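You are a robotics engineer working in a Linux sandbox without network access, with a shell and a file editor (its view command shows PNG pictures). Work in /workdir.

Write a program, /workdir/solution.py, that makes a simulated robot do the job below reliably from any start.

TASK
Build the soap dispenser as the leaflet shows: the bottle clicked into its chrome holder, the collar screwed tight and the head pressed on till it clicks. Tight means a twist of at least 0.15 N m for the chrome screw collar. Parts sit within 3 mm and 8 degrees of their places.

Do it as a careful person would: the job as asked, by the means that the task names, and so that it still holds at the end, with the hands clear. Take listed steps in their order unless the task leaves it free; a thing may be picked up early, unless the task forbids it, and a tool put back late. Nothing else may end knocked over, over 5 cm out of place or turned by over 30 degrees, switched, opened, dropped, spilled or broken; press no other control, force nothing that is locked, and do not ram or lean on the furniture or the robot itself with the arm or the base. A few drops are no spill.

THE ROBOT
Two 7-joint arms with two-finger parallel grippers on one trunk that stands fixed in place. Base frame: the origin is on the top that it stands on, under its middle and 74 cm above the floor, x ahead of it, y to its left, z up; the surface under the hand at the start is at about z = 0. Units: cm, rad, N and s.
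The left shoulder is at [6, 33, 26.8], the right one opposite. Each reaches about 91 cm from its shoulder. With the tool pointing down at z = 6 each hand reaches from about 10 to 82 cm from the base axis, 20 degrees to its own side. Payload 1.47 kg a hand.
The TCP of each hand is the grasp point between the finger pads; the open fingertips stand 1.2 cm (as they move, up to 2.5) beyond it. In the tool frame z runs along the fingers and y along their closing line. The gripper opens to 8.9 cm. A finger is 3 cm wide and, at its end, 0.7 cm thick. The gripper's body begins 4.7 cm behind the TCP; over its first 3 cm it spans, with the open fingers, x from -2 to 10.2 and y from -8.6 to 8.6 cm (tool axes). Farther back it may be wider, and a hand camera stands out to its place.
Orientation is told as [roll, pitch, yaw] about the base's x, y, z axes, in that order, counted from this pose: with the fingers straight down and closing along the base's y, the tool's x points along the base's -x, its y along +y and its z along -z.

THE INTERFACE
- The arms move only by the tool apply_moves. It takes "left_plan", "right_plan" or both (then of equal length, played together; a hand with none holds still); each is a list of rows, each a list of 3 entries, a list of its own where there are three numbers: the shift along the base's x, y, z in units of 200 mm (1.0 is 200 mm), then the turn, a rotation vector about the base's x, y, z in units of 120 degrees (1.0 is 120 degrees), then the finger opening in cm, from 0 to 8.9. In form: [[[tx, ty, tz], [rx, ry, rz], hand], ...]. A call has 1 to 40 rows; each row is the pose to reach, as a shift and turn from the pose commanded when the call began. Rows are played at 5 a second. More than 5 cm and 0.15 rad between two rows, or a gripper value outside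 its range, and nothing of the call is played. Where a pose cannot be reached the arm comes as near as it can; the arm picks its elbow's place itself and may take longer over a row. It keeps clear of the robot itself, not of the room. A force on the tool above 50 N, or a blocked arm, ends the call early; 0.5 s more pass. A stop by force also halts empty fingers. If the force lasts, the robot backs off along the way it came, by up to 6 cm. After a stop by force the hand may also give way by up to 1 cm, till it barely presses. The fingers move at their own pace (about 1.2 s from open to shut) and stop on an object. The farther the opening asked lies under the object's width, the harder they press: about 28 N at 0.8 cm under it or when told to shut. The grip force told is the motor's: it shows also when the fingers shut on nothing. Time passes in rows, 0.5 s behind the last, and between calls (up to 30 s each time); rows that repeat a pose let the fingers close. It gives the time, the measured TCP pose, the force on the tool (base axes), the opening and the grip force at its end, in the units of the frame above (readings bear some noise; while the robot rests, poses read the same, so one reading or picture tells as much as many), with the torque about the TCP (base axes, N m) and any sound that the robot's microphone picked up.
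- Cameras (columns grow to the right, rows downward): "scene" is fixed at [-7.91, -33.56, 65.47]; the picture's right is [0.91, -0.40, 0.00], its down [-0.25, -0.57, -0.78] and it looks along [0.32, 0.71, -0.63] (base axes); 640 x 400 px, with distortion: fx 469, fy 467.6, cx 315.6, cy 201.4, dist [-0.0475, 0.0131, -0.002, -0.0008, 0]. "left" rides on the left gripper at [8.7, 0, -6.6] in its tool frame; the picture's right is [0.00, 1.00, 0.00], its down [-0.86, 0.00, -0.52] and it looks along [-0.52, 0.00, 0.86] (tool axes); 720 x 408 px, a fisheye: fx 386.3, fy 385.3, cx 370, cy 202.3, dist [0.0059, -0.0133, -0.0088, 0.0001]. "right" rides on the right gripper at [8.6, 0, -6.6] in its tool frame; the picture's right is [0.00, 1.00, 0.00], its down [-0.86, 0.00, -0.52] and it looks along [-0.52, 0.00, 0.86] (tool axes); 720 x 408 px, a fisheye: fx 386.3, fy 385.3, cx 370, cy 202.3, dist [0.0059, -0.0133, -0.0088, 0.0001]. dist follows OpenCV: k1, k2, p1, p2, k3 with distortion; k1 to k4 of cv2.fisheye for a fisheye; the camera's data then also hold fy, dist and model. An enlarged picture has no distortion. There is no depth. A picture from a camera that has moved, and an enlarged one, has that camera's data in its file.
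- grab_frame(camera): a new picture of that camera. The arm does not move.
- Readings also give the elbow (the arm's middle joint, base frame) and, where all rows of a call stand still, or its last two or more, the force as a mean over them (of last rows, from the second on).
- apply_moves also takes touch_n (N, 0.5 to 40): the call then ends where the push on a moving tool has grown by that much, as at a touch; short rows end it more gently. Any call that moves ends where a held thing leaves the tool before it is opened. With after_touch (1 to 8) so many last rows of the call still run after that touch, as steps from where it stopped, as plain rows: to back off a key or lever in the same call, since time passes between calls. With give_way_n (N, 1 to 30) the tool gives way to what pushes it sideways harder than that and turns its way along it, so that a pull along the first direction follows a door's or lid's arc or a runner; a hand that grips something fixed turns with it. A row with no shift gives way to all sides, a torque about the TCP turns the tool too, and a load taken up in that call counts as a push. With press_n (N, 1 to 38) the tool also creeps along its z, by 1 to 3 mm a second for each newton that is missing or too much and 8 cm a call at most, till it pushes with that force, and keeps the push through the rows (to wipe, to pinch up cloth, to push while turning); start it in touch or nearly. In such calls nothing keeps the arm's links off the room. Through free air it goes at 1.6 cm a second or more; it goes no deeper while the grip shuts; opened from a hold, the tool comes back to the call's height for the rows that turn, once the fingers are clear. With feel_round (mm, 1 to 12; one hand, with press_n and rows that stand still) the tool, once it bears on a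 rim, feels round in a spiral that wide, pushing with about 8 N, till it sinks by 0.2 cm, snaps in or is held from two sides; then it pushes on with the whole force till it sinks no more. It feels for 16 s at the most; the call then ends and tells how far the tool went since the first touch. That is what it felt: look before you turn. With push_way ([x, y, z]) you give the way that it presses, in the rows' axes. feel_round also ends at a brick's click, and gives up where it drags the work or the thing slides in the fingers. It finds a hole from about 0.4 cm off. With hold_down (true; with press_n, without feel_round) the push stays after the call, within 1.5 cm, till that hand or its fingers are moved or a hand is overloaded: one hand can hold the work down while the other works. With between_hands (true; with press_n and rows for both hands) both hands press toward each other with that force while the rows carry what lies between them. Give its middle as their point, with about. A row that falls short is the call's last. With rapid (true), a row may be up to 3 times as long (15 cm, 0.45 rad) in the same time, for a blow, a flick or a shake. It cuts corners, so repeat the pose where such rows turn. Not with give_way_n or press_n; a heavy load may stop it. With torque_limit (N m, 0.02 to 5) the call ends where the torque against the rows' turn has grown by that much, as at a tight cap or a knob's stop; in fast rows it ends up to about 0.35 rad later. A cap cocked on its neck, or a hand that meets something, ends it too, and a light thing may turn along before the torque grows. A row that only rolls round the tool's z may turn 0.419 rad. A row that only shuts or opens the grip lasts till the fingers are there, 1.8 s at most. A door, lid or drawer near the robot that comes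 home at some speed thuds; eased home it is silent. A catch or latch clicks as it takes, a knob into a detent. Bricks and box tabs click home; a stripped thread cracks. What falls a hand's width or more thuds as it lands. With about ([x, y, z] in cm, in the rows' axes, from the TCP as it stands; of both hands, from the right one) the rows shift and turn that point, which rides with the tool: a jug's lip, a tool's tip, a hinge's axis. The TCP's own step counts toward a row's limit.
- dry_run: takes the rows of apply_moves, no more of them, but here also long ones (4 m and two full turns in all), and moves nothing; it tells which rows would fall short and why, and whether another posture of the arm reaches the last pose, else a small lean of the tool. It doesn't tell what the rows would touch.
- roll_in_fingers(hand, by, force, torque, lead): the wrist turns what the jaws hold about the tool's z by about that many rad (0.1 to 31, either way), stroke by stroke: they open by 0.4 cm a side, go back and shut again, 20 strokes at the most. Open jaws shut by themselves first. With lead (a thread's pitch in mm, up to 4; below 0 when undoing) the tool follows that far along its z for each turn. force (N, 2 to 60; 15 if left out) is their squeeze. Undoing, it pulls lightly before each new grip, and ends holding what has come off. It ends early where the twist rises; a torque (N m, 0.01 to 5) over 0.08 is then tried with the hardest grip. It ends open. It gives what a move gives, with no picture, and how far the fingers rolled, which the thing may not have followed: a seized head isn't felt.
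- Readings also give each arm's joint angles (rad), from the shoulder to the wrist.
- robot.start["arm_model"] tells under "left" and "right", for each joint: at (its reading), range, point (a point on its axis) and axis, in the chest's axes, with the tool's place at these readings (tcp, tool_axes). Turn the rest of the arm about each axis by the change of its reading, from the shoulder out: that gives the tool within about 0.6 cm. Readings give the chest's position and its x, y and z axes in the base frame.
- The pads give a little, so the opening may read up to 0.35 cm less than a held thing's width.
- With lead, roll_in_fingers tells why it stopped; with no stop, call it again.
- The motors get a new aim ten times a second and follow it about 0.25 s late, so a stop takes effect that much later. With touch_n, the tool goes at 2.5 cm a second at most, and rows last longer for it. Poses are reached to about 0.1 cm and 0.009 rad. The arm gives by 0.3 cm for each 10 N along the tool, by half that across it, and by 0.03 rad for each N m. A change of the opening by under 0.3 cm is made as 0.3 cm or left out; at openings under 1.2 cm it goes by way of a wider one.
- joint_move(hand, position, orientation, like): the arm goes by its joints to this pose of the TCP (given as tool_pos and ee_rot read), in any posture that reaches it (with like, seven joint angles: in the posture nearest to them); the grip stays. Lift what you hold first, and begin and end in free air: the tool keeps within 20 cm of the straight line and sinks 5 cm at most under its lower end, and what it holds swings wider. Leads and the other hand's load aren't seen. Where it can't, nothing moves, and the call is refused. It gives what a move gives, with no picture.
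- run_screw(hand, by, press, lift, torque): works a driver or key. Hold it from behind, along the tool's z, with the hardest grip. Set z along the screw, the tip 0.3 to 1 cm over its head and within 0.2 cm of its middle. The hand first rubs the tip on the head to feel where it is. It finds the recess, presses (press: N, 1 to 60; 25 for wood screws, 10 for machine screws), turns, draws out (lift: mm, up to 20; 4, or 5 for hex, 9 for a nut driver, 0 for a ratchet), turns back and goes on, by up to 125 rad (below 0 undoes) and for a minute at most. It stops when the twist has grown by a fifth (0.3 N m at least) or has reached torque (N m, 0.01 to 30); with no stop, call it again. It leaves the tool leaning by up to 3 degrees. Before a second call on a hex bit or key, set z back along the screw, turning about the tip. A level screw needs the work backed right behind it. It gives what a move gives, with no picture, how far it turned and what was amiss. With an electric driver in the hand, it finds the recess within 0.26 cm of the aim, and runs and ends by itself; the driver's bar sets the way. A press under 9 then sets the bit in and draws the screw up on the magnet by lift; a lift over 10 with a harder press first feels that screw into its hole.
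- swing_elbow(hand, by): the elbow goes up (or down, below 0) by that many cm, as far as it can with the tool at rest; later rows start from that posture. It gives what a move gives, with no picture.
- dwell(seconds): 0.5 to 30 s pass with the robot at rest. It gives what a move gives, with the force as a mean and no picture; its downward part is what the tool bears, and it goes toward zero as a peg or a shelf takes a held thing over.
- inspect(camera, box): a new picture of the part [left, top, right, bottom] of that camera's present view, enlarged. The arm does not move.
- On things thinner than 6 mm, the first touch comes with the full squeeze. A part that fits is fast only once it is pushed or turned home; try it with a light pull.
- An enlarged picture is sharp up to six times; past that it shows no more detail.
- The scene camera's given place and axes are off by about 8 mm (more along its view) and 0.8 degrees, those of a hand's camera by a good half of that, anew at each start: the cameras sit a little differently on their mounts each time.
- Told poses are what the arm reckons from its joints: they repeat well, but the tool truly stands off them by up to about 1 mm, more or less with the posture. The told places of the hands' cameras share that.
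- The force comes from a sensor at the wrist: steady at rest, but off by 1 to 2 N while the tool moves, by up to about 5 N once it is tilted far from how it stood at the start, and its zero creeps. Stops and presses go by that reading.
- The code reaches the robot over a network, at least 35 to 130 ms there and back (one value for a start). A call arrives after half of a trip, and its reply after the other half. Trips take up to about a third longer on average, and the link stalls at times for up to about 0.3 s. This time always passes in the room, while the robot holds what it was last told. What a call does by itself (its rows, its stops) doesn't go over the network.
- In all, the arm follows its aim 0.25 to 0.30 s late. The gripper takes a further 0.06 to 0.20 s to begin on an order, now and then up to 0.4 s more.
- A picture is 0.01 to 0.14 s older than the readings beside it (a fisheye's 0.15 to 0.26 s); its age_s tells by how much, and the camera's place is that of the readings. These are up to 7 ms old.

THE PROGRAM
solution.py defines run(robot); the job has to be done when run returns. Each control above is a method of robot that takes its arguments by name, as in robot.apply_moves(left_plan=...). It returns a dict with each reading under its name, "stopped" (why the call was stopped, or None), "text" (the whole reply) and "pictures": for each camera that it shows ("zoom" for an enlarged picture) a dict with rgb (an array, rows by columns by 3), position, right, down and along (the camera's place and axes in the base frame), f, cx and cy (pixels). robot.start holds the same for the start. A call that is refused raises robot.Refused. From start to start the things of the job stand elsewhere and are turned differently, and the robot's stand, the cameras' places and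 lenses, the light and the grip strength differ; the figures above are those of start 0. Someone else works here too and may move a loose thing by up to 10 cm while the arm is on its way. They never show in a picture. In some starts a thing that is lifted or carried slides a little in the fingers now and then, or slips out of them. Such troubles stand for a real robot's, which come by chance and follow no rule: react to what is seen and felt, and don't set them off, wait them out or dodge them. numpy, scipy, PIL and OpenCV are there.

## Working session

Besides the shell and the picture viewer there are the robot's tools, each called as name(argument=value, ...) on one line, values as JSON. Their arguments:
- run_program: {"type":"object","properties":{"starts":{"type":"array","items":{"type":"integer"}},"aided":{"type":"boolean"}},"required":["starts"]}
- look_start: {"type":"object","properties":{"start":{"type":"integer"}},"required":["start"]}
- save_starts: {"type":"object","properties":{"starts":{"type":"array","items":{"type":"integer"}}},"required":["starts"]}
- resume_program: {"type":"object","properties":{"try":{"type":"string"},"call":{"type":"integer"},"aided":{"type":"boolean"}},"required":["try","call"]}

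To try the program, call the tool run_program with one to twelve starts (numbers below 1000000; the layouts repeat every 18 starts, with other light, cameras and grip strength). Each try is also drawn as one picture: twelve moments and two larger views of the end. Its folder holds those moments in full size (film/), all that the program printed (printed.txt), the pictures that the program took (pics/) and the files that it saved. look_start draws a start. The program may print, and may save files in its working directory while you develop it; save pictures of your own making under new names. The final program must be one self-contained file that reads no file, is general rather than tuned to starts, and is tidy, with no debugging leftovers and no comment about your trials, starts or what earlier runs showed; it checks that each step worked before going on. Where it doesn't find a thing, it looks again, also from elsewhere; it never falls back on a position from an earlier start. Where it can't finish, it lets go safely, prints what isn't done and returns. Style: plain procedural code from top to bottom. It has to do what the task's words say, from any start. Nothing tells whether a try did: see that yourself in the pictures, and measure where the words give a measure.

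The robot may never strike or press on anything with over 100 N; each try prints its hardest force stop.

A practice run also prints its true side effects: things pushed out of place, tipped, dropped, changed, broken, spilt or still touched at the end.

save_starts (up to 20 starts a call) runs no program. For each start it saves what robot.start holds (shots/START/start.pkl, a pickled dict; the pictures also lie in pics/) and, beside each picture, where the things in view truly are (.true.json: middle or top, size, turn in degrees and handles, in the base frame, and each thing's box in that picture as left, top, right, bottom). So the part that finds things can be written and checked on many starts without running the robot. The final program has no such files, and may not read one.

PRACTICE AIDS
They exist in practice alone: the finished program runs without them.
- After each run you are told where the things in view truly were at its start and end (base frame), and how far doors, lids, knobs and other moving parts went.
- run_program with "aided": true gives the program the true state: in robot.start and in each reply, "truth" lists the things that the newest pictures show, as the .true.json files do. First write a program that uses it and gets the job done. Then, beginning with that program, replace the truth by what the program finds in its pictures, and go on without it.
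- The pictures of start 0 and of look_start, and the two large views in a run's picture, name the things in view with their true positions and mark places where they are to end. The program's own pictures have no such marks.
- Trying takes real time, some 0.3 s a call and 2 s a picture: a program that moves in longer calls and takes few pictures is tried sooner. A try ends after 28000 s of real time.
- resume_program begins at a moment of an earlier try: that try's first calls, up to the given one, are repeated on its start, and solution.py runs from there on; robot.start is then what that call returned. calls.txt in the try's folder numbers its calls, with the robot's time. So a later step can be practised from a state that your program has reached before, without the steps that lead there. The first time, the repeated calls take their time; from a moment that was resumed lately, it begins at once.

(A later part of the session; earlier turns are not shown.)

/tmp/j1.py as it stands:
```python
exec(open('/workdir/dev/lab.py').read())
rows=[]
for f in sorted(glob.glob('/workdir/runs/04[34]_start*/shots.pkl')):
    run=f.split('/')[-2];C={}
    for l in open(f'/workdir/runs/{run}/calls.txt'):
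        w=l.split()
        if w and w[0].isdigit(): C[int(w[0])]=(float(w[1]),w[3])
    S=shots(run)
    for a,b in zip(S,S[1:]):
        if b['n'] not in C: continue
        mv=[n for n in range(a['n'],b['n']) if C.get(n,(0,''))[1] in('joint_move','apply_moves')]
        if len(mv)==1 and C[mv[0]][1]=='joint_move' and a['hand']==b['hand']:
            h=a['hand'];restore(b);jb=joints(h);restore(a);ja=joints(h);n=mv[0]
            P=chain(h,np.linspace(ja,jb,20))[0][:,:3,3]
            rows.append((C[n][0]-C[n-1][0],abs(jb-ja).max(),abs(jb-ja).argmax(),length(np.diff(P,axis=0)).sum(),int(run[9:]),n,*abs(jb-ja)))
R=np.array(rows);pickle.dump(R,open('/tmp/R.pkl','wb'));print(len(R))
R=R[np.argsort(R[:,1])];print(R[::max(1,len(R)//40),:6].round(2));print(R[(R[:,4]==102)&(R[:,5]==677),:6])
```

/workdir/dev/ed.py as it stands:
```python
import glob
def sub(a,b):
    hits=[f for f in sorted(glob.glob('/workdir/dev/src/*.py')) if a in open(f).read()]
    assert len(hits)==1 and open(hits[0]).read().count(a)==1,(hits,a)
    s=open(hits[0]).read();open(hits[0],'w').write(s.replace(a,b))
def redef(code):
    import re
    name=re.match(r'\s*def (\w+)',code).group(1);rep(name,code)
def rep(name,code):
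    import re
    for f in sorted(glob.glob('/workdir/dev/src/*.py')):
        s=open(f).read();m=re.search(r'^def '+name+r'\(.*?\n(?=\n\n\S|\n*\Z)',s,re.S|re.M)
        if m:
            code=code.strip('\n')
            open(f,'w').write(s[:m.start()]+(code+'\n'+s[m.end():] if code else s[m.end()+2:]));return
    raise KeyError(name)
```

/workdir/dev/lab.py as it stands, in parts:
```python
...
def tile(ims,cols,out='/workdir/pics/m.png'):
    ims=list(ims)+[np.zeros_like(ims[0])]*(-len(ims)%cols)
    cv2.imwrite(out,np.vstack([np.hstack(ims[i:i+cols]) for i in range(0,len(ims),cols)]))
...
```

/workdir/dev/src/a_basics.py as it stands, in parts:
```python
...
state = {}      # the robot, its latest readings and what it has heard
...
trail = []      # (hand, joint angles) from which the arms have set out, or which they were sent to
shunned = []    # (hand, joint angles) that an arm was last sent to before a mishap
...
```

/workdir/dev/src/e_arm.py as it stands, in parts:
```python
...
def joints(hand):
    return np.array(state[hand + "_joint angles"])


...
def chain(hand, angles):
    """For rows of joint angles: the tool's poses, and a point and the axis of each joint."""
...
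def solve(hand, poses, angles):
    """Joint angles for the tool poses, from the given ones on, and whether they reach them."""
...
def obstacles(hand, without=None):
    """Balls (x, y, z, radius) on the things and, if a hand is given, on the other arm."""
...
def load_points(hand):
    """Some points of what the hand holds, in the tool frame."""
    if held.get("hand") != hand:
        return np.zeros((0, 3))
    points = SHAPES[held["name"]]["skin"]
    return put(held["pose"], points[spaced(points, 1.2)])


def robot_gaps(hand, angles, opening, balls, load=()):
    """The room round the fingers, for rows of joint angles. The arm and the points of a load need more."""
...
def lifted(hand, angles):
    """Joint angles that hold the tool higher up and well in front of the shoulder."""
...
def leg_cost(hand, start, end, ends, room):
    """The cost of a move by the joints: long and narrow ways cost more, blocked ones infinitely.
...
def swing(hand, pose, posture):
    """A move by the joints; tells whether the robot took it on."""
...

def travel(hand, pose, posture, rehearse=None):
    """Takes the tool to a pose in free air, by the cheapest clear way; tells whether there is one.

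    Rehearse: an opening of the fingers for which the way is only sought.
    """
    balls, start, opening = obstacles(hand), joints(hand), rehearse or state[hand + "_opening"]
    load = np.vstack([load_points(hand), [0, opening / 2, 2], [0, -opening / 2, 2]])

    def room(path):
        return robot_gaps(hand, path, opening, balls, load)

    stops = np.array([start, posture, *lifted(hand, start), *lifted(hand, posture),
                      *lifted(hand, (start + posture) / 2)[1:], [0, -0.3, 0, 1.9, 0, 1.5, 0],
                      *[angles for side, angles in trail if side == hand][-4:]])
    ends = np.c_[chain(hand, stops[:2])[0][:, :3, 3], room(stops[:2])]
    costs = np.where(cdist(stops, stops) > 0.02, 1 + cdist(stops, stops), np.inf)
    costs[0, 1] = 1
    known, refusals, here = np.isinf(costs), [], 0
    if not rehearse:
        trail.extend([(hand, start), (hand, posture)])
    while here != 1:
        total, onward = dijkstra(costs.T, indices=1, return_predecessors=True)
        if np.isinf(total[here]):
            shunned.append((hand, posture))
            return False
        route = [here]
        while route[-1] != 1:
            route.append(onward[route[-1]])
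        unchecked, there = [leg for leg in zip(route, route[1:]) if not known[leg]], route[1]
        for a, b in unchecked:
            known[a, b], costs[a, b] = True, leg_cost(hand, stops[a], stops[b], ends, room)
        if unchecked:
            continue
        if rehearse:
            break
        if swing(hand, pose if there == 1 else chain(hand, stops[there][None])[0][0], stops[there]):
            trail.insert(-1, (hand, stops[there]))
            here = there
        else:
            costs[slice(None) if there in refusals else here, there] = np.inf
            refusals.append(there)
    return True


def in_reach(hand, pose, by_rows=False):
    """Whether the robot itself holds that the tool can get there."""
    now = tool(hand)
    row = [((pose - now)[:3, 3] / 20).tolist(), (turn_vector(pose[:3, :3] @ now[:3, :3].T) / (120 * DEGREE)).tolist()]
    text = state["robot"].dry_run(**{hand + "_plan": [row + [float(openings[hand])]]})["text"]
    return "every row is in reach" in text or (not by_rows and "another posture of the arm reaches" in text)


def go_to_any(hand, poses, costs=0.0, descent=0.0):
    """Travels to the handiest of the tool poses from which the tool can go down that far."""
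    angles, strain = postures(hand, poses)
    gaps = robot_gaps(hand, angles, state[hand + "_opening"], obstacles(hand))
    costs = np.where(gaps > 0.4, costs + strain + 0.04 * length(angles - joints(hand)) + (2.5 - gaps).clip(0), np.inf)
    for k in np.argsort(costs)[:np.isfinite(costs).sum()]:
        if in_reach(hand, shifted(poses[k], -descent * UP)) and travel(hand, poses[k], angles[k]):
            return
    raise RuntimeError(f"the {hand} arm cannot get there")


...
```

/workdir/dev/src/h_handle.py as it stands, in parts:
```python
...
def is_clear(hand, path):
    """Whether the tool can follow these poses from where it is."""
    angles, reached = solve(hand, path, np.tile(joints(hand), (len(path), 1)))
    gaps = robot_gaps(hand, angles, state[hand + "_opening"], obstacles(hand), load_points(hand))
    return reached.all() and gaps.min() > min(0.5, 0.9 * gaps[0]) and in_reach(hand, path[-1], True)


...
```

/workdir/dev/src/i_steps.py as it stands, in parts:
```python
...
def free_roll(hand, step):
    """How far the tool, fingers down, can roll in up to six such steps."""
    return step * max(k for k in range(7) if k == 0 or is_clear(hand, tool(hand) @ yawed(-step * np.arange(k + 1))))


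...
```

```bash
cd /workdir; sed -i "s/    for a,b in zip(S,S\[1:\]):/    for a,b in zip(S,S[1:]):\n        if b['n'] not in C: continue/" /tmp/j1.py; sed -i "s/if C\[n\]\[1\] in/if C.get(n,(0,''))[1] in/" /tmp/j1.py; python /tmp/j1.py
```

```text
163
[[  3.     0.     0.     0.    82.   297.  ]
 [  3.3    0.     1.     0.12  82.   364.  ]
 [  2.2    0.1    6.     6.05  84.   861.  ]
 [  3.5    0.2    5.     7.97  76.   557.  ]
 [  1.6    0.29   2.    17.64  81.   519.  ]
 [  1.3    0.32   4.     0.84 102.   687.  ]
 [  2.1    0.35   0.    17.37  77.   463.  ]
 [  2.1    0.38   6.    16.63  81.   516.  ]
 [  2.3    0.41   6.    18.    84.   723.  ]
 [  1.4    0.44   0.    19.95  76.   111.  ]
 [  1.5    0.47   6.    20.27  80.    28.  ]
 [  1.4    0.47   3.    20.19  75.    13.  ]
 [  1.5    0.47   3.    20.2   85.    13.  ]
 [  1.4    0.47   3.    20.25  84.    28.  ]
 [  2.1    0.47   3.    20.22  81.    28.  ]
 [  1.5    0.48   3.    20.25  81.    12.  ]
 [  1.4    0.48   6.    20.25  89.    28.  ]
 [  1.6    0.48   3.    20.19  83.    28.  ]
 [  1.4    0.48   0.    21.38  76.   121.  ]
 [  1.4    0.48   3.    20.17  82.    28.  ]
 [  1.5    0.48   0.    21.39  72.     9.  ]
 [  2.2    0.48   0.    21.38  78.    25.  ]
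 [  1.4    0.48   3.    20.26 102.    13.  ]
 [  2.1    0.48   0.    21.43  84.     9.  ]
 [  2.2    0.48   0.    21.22  81.     9.  ]
 [  2.3    0.48   0.    21.24  69.    26.  ]
 [  1.4    0.49   0.    21.36  83.     9.  ]
 [  1.4    0.49   0.    21.49  86.    25.  ]
 [  2.2    0.49   0.    21.27  74.     9.  ]
 [  2.2    0.49   0.    21.32  88.    25.  ]
 [  1.5    0.49   0.    21.48  77.     9.  ]
 [  2.1    0.49   0.    21.4   84.    25.  ]
 [  1.4    0.5    0.    21.45  82.     9.  ]
 [  3.7    0.51   0.    18.8   84.   871.  ]
 [  2.3    0.58   0.    20.25  88.   275.  ]
 [  1.3    0.62   0.    25.45  84.   961.  ]
 [  2.5    0.67   0.    25.52  76.   124.  ]
 [  3.2    0.79   3.    16.59  33.   387.  ]
 [  3.4    0.92   3.    23.72  84.   969.  ]
 [  2.4    1.24   0.    74.14  84.   793.  ]
 [  4.8    2.16   6.    18.59 102.   677.  ]]
[[  4.8     2.159   6.     18.592 102.    677.   ]]
```

```bash
cd /workdir; cp -r dev/src dev/src_bak5; cat > /tmp/e5.py <<'EOF'
exec(open('/workdir/dev/ed.py').read())
rep('is_clear','')
sub('''def go_to_any(hand''','''def is_clear(hand, path, least=0.5):
    """Whether the tool can follow these poses from where it is, with that much room or about as much as it has now."""
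    angles, reached = solve(hand, path, np.tile(joints(hand), (len(path), 1)))
    gaps = robot_gaps(hand, angles, state[hand + "_opening"], obstacles(hand), load_points(hand))
    return reached.all() and gaps.min() > min(least, 0.9 * gaps[0]) and in_reach(hand, path[-1], True)


def go_to_any(hand''')
redef('''
def travel(hand, pose, posture, rehearse=None):
    """Takes the tool to a pose in free air, by the cheapest clear way; tells whether there is one.

    The robot may add a detour to a move by the joints, so low down the tool rather keeps to straight lines.
    Rehearse: an opening of the fingers for which the way is only sought.
    """
    balls, start, opening = obstacles(hand), joints(hand), rehearse or state[hand + "_opening"]
    load = np.vstack([load_points(hand), [0, opening / 2, 2], [0, -opening / 2, 2]])

    def room(path):
        return robot_gaps(hand, path, opening, balls, load)

    stops = np.array([start, posture, *lifted(hand, start), *lifted(hand, posture),
                      *lifted(hand, (start + posture) / 2)[1:], [0, -0.3, 0, 1.9, 0, 1.5, 0],
                      *[angles for side, angles in trail if side == hand][-4:]])
    poses = chain(hand, stops)[0]
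    poses[1] = pose
    ends = np.c_[poses[:2, :3, 3], room(stops[:2])]
    lowness = (29 - np.minimum.outer(poses[:, 2, 3], poses[:, 2, 3])).clip(0)
    straight = (abs(poses[:, None] - poses)[..., :3, :3].max((2, 3)) < 0.03) & (lowness > 0)
    costs = np.where(cdist(stops, stops) > 0.02, 1 + cdist(stops, stops), np.inf)
    costs[0, 1] = 1
    known, refusals, here = np.isinf(costs), [], 0
    if not rehearse:
        trail.extend([(hand, start), (hand, posture)])
    while here != 1:
        total, onward = dijkstra((costs + lowness * ~straight).T, indices=1, return_predecessors=True)
        if np.isinf(total[here]):
            shunned.append((hand, posture))
            return False
        route = [here]
        while route[-1] != 1:
            route.append(onward[route[-1]])
        unchecked, there = [leg for leg in zip(route, route[1:]) if not known[leg]], route[1]
        for a, b in unchecked:
            known[a, b], costs[a, b] = True, leg_cost(hand, stops[a], stops[b], ends, room)
        if unchecked:
            continue
        if rehearse:
            break
        if straight[here, there] and not slide(hand, poses[there], min(0.5, 0.8 * ends[1, 3])):
            straight[here, there] = False
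        elif swing(hand, poses[there], stops[there]):
            trail.insert(-1, (hand, stops[there]))
            here = there
        else:
            costs[slice(None) if there in refusals else here, there] = np.inf
            refusals.append(there)
    return True
''')
EOF
echo
```

```text
(no output)
```

```bash
cd /workdir && ls dev dev/src && wc -l dev/src/*.py && cat /tmp/e5.py && cat dev/ed.py && cat dev/build.sh
```

```text
dev:
am.py
ba0.py
base0.py
build.sh
e1.py
e10.py
e11.py
e2.py
e3.py
e4.py
e5.py
e6.py
e7.py
e8.py
e9.py
ed.py
fit1.py
fit2.py
fit3.py
geo0.py
holders.pkl
kin0.py
lab.py
m15.pkl
mounts.pkl
pl
pl_old
src
src_bak1
src_bak2
src_bak3
src_bak4
src_bak5
tail.py
vis0.py

dev/src:
a_basics.py
b_shapes.py
c_vision.py
d_search.py
e_arm.py
f_scene.py
g_plan.py
h_handle.py
i_steps.py
   91 dev/src/a_basics.py
  145 dev/src/b_shapes.py
  216 dev/src/c_vision.py
  149 dev/src/d_search.py
  309 dev/src/e_arm.py
  137 dev/src/f_scene.py
  205 dev/src/g_plan.py
  373 dev/src/h_handle.py
  446 dev/src/i_steps.py
 2071 total
exec(open('/workdir/dev/ed.py').read())
rep('is_clear','')
sub('''def go_to_any(hand''','''def is_clear(hand, path, least=0.5):
    """Whether the tool can follow these poses from where it is, with that much room or about as much as it has now."""
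    angles, reached = solve(hand, path, np.tile(joints(hand), (len(path), 1)))
    gaps = robot_gaps(hand, angles, state[hand + "_opening"], obstacles(hand), load_points(hand))
    return reached.all() and gaps.min() > min(least, 0.9 * gaps[0]) and in_reach(hand, path[-1], True)


def go_to_any(hand''')
redef('''
def travel(hand, pose, posture, rehearse=None):
    """Takes the tool to a pose in free air, by the cheapest clear way; tells whether there is one.

    The robot may add a detour to a move by the joints, so low down the tool rather keeps to straight lines.
    Rehearse: an opening of the fingers for which the way is only sought.
    """
    balls, start, opening = obstacles(hand), joints(hand), rehearse or state[hand + "_opening"]
    load = np.vstack([load_points(hand), [0, opening / 2, 2], [0, -opening / 2, 2]])

    def room(path):
        return robot_gaps(hand, path, opening, balls, load)

    stops = np.array([start, posture, *lifted(hand, start), *lifted(hand, posture),
                      *lifted(hand, (start + posture) / 2)[1:], [0, -0.3, 0, 1.9, 0, 1.5, 0],
                      *[angles for side, angles in trail if side == hand][-4:]])
    poses = chain(hand, stops)[0]
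    poses[1] = pose
    ends = np.c_[poses[:2, :3, 3], room(stops[:2])]
    lowness = (29 - np.minimum.outer(poses[:, 2, 3], poses[:, 2, 3])).clip(0)
    straight = (abs(poses[:, None] - poses)[..., :3, :3].max((2, 3)) < 0.03) & (lowness > 0)
    costs = np.where(cdist(stops, stops) > 0.02, 1 + cdist(stops, stops), np.inf)
    costs[0, 1] = 1
    known, refusals, here = np.isinf(costs), [], 0
    if not rehearse:
        trail.extend([(hand, start), (hand, posture)])
    while here != 1:
        total, onward = dijkstra((costs + lowness * ~straight).T, indices=1, return_predecessors=True)
        if np.isinf(total[here]):
            shunned.append((hand, posture))
            return False
        route = [here]
        while route[-1] != 1:
            route.append(onward[route[-1]])
        unchecked, there = [leg for leg in zip(route, route[1:]) if not known[leg]], route[1]
        for a, b in unchecked:
            known[a, b], costs[a, b] = True, leg_cost(hand, stops[a], stops[b], ends, room)
        if unchecked:
            continue
        if rehearse:
            break
        if straight[here, there] and not slide(hand, poses[there], min(0.5, 0.8 * ends[1, 3])):
            straight[here, there] = False
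        elif swing(hand, poses[there], stops[there]):
            trail.insert(-1, (hand, stops[there]))
            here = there
        else:
            costs[slice(None) if there in refusals else here, there] = np.inf
            refusals.append(there)
    return True
''')
import glob
def sub(a,b):
    hits=[f for f in sorted(glob.glob('/workdir/dev/src/*.py')) if a in open(f).read()]
    assert len(hits)==1 and open(hits[0]).read().count(a)==1,(hits,a)
    s=open(hits[0]).read();open(hits[0],'w').write(s.replace(a,b))
def redef(code):
    import re
    name=re.match(r'\s*def (\w+)',code).group(1);rep(name,code)
def rep(name,code):
    import re
    for f in sorted(glob.glob('/workdir/dev/src/*.py')):
        s=open(f).read();m=re.search(r'^def '+name+r'\(.*?\n(?=\n\n\S|\n*\Z)',s,re.S|re.M)
        if m:
            code=code.strip('\n')
            open(f,'w').write(s[:m.start()]+(code+'\n'+s[m.end():] if code else s[m.end()+2:]));return
    raise KeyError(name)
cd /workdir; cat dev/src/*.py > solution.py; [ "$1" = final ] || cat dev/tail.py >> solution.py; python -c "import solution" && wc -l solution.py
```

```bash
cd /workdir && cat dev/src/a_basics.py dev/src/e_arm.py
```

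```text
"""Builds the soap dispenser: bottle, seal, chamber, ball, spring, piston, collar, head.

The parts are found by fitting the edges of their shapes to pictures of the hand cameras.
Grasps are chosen with a model of the arms and of everything that was seen on the table.
Lengths are in cm, angles in rad, forces in N. A pose is a 4 x 4 matrix.
"""
import re

import cv2
import numpy as np
from scipy.ndimage import distance_transform_edt
from scipy.sparse.csgraph import dijkstra
from scipy.spatial import cKDTree
from scipy.spatial.distance import cdist
from scipy.spatial.transform import Rotation

EYE = np.eye(4)
X, Y, UP = np.eye(3)
STILL, LEVEL = np.zeros(3), X + Y
FINGERS_DOWN = np.diag([-1.0, 1.0, -1.0])
SIDE = {"left": 1, "right": -1}
DEGREE = np.pi / 180

state = {}      # the robot, its latest readings and what it has heard
mounts = {}     # hand -> pose of its camera in the tool frame
places = {}     # thing -> its pose as last seen
openings = {}   # hand -> the opening last asked of it
held = {}       # hand, name and pose in the tool frame of the part being carried
taken = set()   # parts that have been lifted from where they lay at first
built = []      # parts that are in the dispenser
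refuted = []    # (part, spot) where a closer look did not show the part
trail = []      # (hand, joint angles) from which the arms have set out, or which they were sent to
shunned = []    # (hand, joint angles) that an arm was last sent to before a mishap
random = np.random.default_rng(0)


# ---------------------------------------------------------------- poses

def turn(vector):
    return Rotation.from_rotvec(vector).as_matrix()


def turn_vector(matrix):
    return Rotation.from_matrix(matrix).as_rotvec()


def length(v):
    return np.linalg.norm(v, axis=-1)


def unit(v):
    return v / (length(v)[..., None] + 1e-12)


def frame(position=(0, 0, 0), axes=EYE[:3, :3]):
    """A pose, or an array of poses."""
    position, axes = np.asarray(position, float), np.asarray(axes)
    pose = np.zeros(np.broadcast_shapes(position.shape[:-1], axes.shape[:-2]) + (4, 4))
    pose[..., :3, :3], pose[..., :3, 3], pose[..., 3, 3] = axes, position, 1
    return pose


def inverse(pose):
    axes = pose[..., :3, :3].swapaxes(-1, -2)
    return frame(-(axes @ pose[..., :3, 3:])[..., 0], axes)


def put(pose, points):
    return points @ pose[..., :3, :3].swapaxes(-1, -2) + pose[..., None, :3, 3]


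def shifted(pose, by):
    return frame(by) @ pose


def yawed(angles):
    return frame(axes=turn(np.multiply.outer(angles, UP)))


def nudged(pose, change, height=0.0):
    """The pose, shifted by change[:3] and turned by change[3:] about a point of its own z axis."""
    pivot = frame(height * UP)
    moved = pose @ pivot
    moved = frame(moved[..., :3, 3] + change[..., :3], turn(change[..., 3:6]) @ moved[..., :3, :3])
    return moved @ inverse(pivot)


def tilt(pose):
    return np.arccos(np.clip(pose[..., 2, 2], -1, 1))


# ---------------------------------------------------------------- readings and plain moves

def call(control, **arguments):
    reply = getattr(state["robot"], control)(**arguments)
    state.update(reply)
    state["sounds"] += re.findall("snap|pop", str(reply.get("heard")))
    return reply


def tool(hand):
    return frame(state[hand + "_tool_pos"], Rotation.from_euler("xyz", state[hand + "_ee_rot"]).as_matrix() @ FINGERS_DOWN)


def joints(hand):
    return np.array(state[hand + "_joint angles"])


def other_than(hand):
    return "left" if hand == "right" else "right"


def play(hand, shift, turning, count, rest=0, **options):
    """Plays even rows to a shift and turn, and more rows at rest; tells why they ended early, if they did."""
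    rows = [[(share * shift / 20).tolist(), (share * turning / (120 * DEGREE)).tolist(), float(openings[hand])]
            for share in np.minimum(1, np.arange(1, count + rest + 1) / count)]
    return call("apply_moves", **{hand + "_plan": rows}, **options)["stopped"]


def move(hand, pose, step=2.0, **options):
    """Moves the tool along a straight line."""
    now = tool(hand)
    shift, turning = (pose - now)[:3, 3], turn_vector(pose[:3, :3] @ now[:3, :3].T)
    return play(hand, shift, turning, min(36, 1 + int(max(length(shift) / step, length(turning) / 0.1))), **options)


def grip(hand, opening, **options):
    if opening != openings[hand]:
        openings[hand] = opening
        play(hand, STILL, STILL, 1, **options)


def look(hand, point=None, half=0.0, box=(166, 0, 574, 408)):
    """An enlarged picture: of the box, or of what lies within 'half' of the point."""
    if point is not None:
        lens, ray = state["lenses"][hand], put(inverse(tool(hand) @ mounts[hand]), point[None])[0]
        spot = [lens["cx"], lens["cy"]] + unit(ray[:2]) * lens["f"] * np.arctan2(length(ray[:2]), ray[2])
        side = int(np.clip(2 * lens["f"] * half / length(ray), 130, 408))
        left, top = np.clip(spot - side / 2, 0, [720 - side, 408 - side]).astype(int).tolist()
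        box = left, top, left + side, top + side
    raw = call("inspect", camera=hand, box=list(box))["pictures"]["zoom"]
    return prepared(raw, hand, tool(hand), state[hand + "_opening"])


# ---------------------------------------------------------------- the arms among the things

# balls (x, y, z, radius) round the feet and shoulders of the arms, which the robot keeps its hands out of
KEEP_OUT = np.array([[6, y, z, 8.6] for y in (-33, 33) for z in (6, 27)])


def chain(hand, angles):
    """For rows of joint angles: the tool's poses, and a point and the axis of each joint."""
    model = state["arm_model"][hand]
    pose = frame(np.tile(state["chest position"], (len(angles), 1)), np.transpose(state["chest axes"]))
    points, axes = [], []
    for point, axis, angle in zip(np.array(model["point"]), unit(np.array(model["axis"])), (angles - model["at"]).T):
        points.append(put(pose, point[None])[:, 0])
        axes.append(pose[:, :3, :3] @ axis)
        turned = turn(np.outer(angle, axis))
        pose = pose @ frame(point - turned @ point, turned)
    return pose @ frame(model["tcp"], np.transpose(model["tool_axes"])), np.stack(points, 1), np.stack(axes, 1)


def solve(hand, poses, angles):
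    """Joint angles for the tool poses, from the given ones on, and whether they reach them."""
    low, high = np.transpose(state["arm_model"][hand]["range"])
    freedom = np.tile([1, 1, 0.4, 1, 1, 1, 1], (len(angles), 1))
    for _ in range(30):
        reached, points, axes = chain(hand, angles)
        miss = np.c_[(poses - reached)[:, :3, 3] / 25, turn_vector((poses @ inverse(reached))[:, :3, :3])]
        slope = np.concatenate([np.cross(axes, reached[:, None, :3, 3] - points) / 25, axes], 2) * freedom[..., None]
        step = freedom * (slope @ np.linalg.solve(slope.swapaxes(1, 2) @ slope + 0.002 * np.eye(6), miss[..., None]))[..., 0]
        angles = np.clip(angles + step / np.maximum(1, 2 * abs(step).max(1))[:, None], low + 0.04, high - 0.04)
    return angles, length(miss) < 0.004


def with_radius(points, radius):
    return np.concatenate([points, np.full(points.shape[:-1] + (1,), radius)], -1)


def arm_balls(hand, angles):
    """For rows of joint angles: the tool's poses, and balls that enclose the arm from wrist to shoulder."""
    poses, points, axes = chain(hand, angles)
    shoulder, upper, elbow, wrist = points[:, 1:5].swapaxes(0, 1)
    lower = wrist + axes[:, 4] * ((elbow - wrist) * axes[:, 4]).sum(1)[:, None]
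    links = ((wrist, lower, 9, 6), (elbow, elbow, 1, 9), (upper, shoulder, 6, 7.5))
    return poses, np.concatenate([with_radius(np.linspace(a, b, n, axis=1), r) for a, b, n, r in links], 1)


def postures(hand, poses):
    """The easiest joint angles for each tool pose, and their strain: infinite where it is out of reach."""
    wrists = put(poses, -25 * UP[None])[:, 0] - [6, 33 * SIDE[hand], 0]
    seeds = np.array([[0, 0, 0, 1.8, twist, 1.3, roll] for twist in (-0.7, 0.7) for roll in (-2, 0, 2)])
    seeds = seeds[:, None] + np.outer(-SIDE[hand] * np.arctan2(wrists[:, 1], wrists[:, 0]), np.eye(7)[0])
    angles, reached = solve(hand, np.tile(poses, (len(seeds), 1, 1)), seeds.reshape(-1, 7))
    spare = np.c_[abs(angles[..., None] - state["arm_model"][hand]["range"]).min(2), abs(np.sin(angles[:, 5]))]
    strain = np.square(angles) @ [0.05, 0.1, 0.3, 0, 0.05, 0, 0.01] + (0.4 - spare).clip(0).sum(1)
    strain = np.where(reached, strain, np.inf).reshape(len(seeds), -1)
    for posture in (posture for side, posture in shunned if side == hand):
        apart = abs(poses - chain(hand, posture[None])[0]) / [1.3, 1.3, 1.3, 20]
        strain += 4 * np.exp(-apart.sum((1, 2)))
    return angles.reshape(seeds.shape)[strain.argmin(0), np.arange(len(poses))], strain.min(0)


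def parking(hand):
    return frame([26, 45 * SIDE[hand], 45], turn((np.pi + 0.55 * SIDE[hand]) * UP) @ FINGERS_DOWN)


def obstacles(hand, without=None):
    """Balls (x, y, z, radius) on the things and, if a hand is given, on the other arm."""
    balls = [state["bags"]]
    if hand:
        pose, arm = arm_balls(other_than(hand), joints(other_than(hand))[None])
        balls += [arm[0], with_radius(put(pose[0], np.array([[0, 0, -1], [3, 0, -9], [0, 0, -21]])), 9)]
    for name, place in places.items():
        if name not in (without, held.get("name")):
            balls.append(with_radius(put(place, SHAPES[name]["skin"]), {"leaflet": 1.5, "stand": 0.3}.get(name, 0.03)))
    return np.vstack(balls)


def hand_gaps(poses, opening, balls, floor=0.0):
    """The room round the fingers at each tool pose; the hand's body needs three times as much."""
    low, high = np.float32(hand_boxes(opening).swapaxes(0, 1))
    middle, half = (high + low) / 2, (high - low) / 2
    heights = np.minimum(put(poses, middle), put(poses, middle * [1, -1, 1]))[..., 2]
    gaps = heights - abs(poses[:, 2, :3]) @ half.T - floor
    centres, radii = np.float32(balls[:, :3].T), np.float32(balls[:, 3])
    for gap, back in zip(gaps, np.float32(inverse(poses))):
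        if gap.min() > 0 and len(balls):
            points = back[:3, :3] @ centres + back[:3, 3:]
            points[1] = abs(points[1])
            near = (abs(points - np.float32([[2.7], [0], [-13]])) - radii < np.float32([[13], [11], [18]])).all(0)
            outside = (abs(points[:, near] - middle[..., None]) - half[..., None]).clip(0)
            gap[:] = np.minimum(gap, (np.sqrt(np.square(outside).sum(1)) - radii[near]).min(1, initial=9))
    return np.minimum(gaps[:, :3].min(1), gaps[:, 3:].min(1) / 3)


def load_points(hand):
    """Some points of what the hand holds, in the tool frame."""
    if held.get("hand") != hand:
        return np.zeros((0, 3))
    points = SHAPES[held["name"]]["skin"]
    return put(held["pose"], points[spaced(points, 1.2)])


def robot_gaps(hand, angles, opening, balls, load=()):
    """The room round the fingers, for rows of joint angles. The arm and the points of a load need more."""
    poses, arms = arm_balls(hand, angles)
    body = np.concatenate([arms[:, :13], with_radius(put(poses, np.array([[2, 0, -7], [0, 0, -22]])), 9)], 1)
    walls = np.minimum(body[..., :2] - state["room"][0], state["room"][1] - body[..., :2]).min(2) - body[..., 3]
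    gaps = np.minimum(hand_gaps(poses, opening, np.vstack([balls, KEEP_OUT])), walls.min(1) / 3)
    tall = balls[(balls[:, 2] > 7) & (length(balls[:, :2] - [6, 33 * SIDE[hand]]) > 7)]
    for k, arm in enumerate(arms[:, :13]):
        gaps[k] = min(gaps[k], (cdist(arm[:, :3], tall[:, :3]) - arm[:, 3:] - tall[:, 3]).min() / 3,
                      (arm[:, 2] - arm[:, 3] - 7).min() / 3)
        if len(load):
            points, near = put(poses[k], load), balls[length(balls[:, :3] - poses[k, :3, 3]) - balls[:, 3] < 18]
            gaps[k] = min(gaps[k], (cdist(points, near[:, :3]) - near[:, 3]).min(initial=points[:, 2].min()) / 4)
    return gaps


def lifted(hand, angles):
    """Joint angles that hold the tool higher up and well in front of the shoulder."""
    pose, base = chain(hand, angles[None])[0][0], np.array([6, 33 * SIDE[hand], 0])
    out = (pose[:3, 3] - base) * LEVEL
    spots = [np.minimum(base + unit(out) * np.clip(length(out), 27, 84 - z) + z * UP, [far, 99, 99])
             for z, far in ((18, 99), (30, 40), (42, 32))]
    found, reached = solve(hand, frame(spots, pose[:3, :3]), np.tile(angles, (3, 1)))
    return [angles - [0, 0.15, 0, 0.25, 0, 0, 0], *found[reached]]


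def leg_cost(hand, start, end, ends, room):
    """The cost of a move by the joints: long and narrow ways cost more, blocked ones infinitely.

    Ends: the tool's place and its room at both ends of the journey. Only near these may a way be narrower.
    """
    spots = chain(hand, np.linspace(start, end, 15))[0][:, :3, 3]
    swerve, way = length(spots - np.linspace(spots[0], spots[-1], 15)).max(), length(np.diff(spots, axis=0)).sum()
    if swerve > 17 or spots[:, 2].min() < min(spots[0, 2], spots[-1, 2]) - 4:
        return np.inf
    for count in (6, 6 + int(way / 2 + 4 * abs(end - start).max())):
        path = np.linspace(start, end, count)[1:]
        gaps, away = room(path), cdist(chain(hand, path)[0][:, :3, 3], ends[:, :3])
        if (gaps < (ends[:, 3] - 0.2 * abs(ends[:, 3]) - 0.05 + 0.015 * away).min(1, initial=0.6)).any():
            return np.inf
    return 1 + length(end - start) + 0.5 * way * (2 - gaps).clip(0).mean()


def swing(hand, pose, posture):
    """A move by the joints; tells whether the robot took it on."""
    orientation = Rotation.from_matrix(pose[:3, :3] @ FINGERS_DOWN).as_euler("xyz")
    try:
        call("joint_move", hand=hand, position=pose[:3, 3].tolist(), orientation=orientation.tolist(),
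             like=posture.tolist())
    except state["robot"].Refused:
        return False
    feel_load()
    if state["stopped"]:
        raise RuntimeError(state["stopped"])
    return True


def travel(hand, pose, posture, rehearse=None):
    """Takes the tool to a pose in free air, by the cheapest clear way; tells whether there is one.

    Rehearse: an opening of the fingers for which the way is only sought.
    """
    balls, start, opening = obstacles(hand), joints(hand), rehearse or state[hand + "_opening"]
    load = np.vstack([load_points(hand), [0, opening / 2, 2], [0, -opening / 2, 2]])

    def room(path):
        return robot_gaps(hand, path, opening, balls, load)

    stops = np.array([start, posture, *lifted(hand, start), *lifted(hand, posture),
                      *lifted(hand, (start + posture) / 2)[1:], [0, -0.3, 0, 1.9, 0, 1.5, 0],
                      *[angles for side, angles in trail if side == hand][-4:]])
    ends = np.c_[chain(hand, stops[:2])[0][:, :3, 3], room(stops[:2])]
    costs = np.where(cdist(stops, stops) > 0.02, 1 + cdist(stops, stops), np.inf)
    costs[0, 1] = 1
    known, refusals, here = np.isinf(costs), [], 0
    if not rehearse:
        trail.extend([(hand, start), (hand, posture)])
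    while here != 1:
        total, onward = dijkstra(costs.T, indices=1, return_predecessors=True)
        if np.isinf(total[here]):
            shunned.append((hand, posture))
            return False
        route = [here]
        while route[-1] != 1:
            route.append(onward[route[-1]])
        unchecked, there = [leg for leg in zip(route, route[1:]) if not known[leg]], route[1]
        for a, b in unchecked:
            known[a, b], costs[a, b] = True, leg_cost(hand, stops[a], stops[b], ends, room)
        if unchecked:
            continue
        if rehearse:
            break
        if swing(hand, pose if there == 1 else chain(hand, stops[there][None])[0][0], stops[there]):
            trail.insert(-1, (hand, stops[there]))
            here = there
        else:
            costs[slice(None) if there in refusals else here, there] = np.inf
            refusals.append(there)
    return True


def in_reach(hand, pose, by_rows=False):
    """Whether the robot itself holds that the tool can get there."""
    now = tool(hand)
    row = [((pose - now)[:3, 3] / 20).tolist(), (turn_vector(pose[:3, :3] @ now[:3, :3].T) / (120 * DEGREE)).tolist()]
    text = state["robot"].dry_run(**{hand + "_plan": [row + [float(openings[hand])]]})["text"]
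    return "every row is in reach" in text or (not by_rows and "another posture of the arm reaches" in text)


def go_to_any(hand, poses, costs=0.0, descent=0.0):
    """Travels to the handiest of the tool poses from which the tool can go down that far."""
    angles, strain = postures(hand, poses)
    gaps = robot_gaps(hand, angles, state[hand + "_opening"], obstacles(hand))
    costs = np.where(gaps > 0.4, costs + strain + 0.04 * length(angles - joints(hand)) + (2.5 - gaps).clip(0), np.inf)
    for k in np.argsort(costs)[:np.isfinite(costs).sum()]:
        if in_reach(hand, shifted(poses[k], -descent * UP)) and travel(hand, poses[k], angles[k]):
            return
    raise RuntimeError(f"the {hand} arm cannot get there")


def park(hand):
    """Raises the hand out of the other one's way."""
    if length((parking(hand) - tool(hand))[:3, 3]) > 1 and not travel(hand, parking(hand), state["parked"][hand]):
        move(hand, shifted(tool(hand), 4 * UP), touch_n=8)
        raise RuntimeError(f"the {hand} arm has no clear way back")


def view_from(hand, point, distance, leans=(0,)):
    """Brings the camera to where it looks at the point, leaning by one of these angles from straight down."""
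    park(other_than(hand))
    leaning = frame(axes=turn(np.outer(np.pi + np.array(leans), X))) @ frame(-distance * UP)
    cameras = frame(point) @ yawed(np.arange(12) * np.pi / 6)[None] @ leaning[:, None]
    go_to_any(hand, cameras.reshape(-1, 4, 4) @ inverse(mounts[hand]), np.repeat(np.arange(len(leans)), 12))


def with_either_hand(spot, action):
    """Does the action with the hand that has the spot in easier reach, or else the other; gives the hand."""
    first, second = sorted(SIDE, key=lambda hand: abs(length(spot[:2] - [6, 33 * SIDE[hand]]) - 38))
    try:
        action(first)
        return first
    except RuntimeError:
        action(second)
        return second


def view(point, distance, leans=(0, 0.3, 0.6)):
    """Brings the camera of either hand to look at the point, the fingers wide open; gives the hand."""
    def go(hand):
        view_from(hand, point, distance, leans)
        grip(hand, 8.9)

    return with_either_hand(point, go)
```

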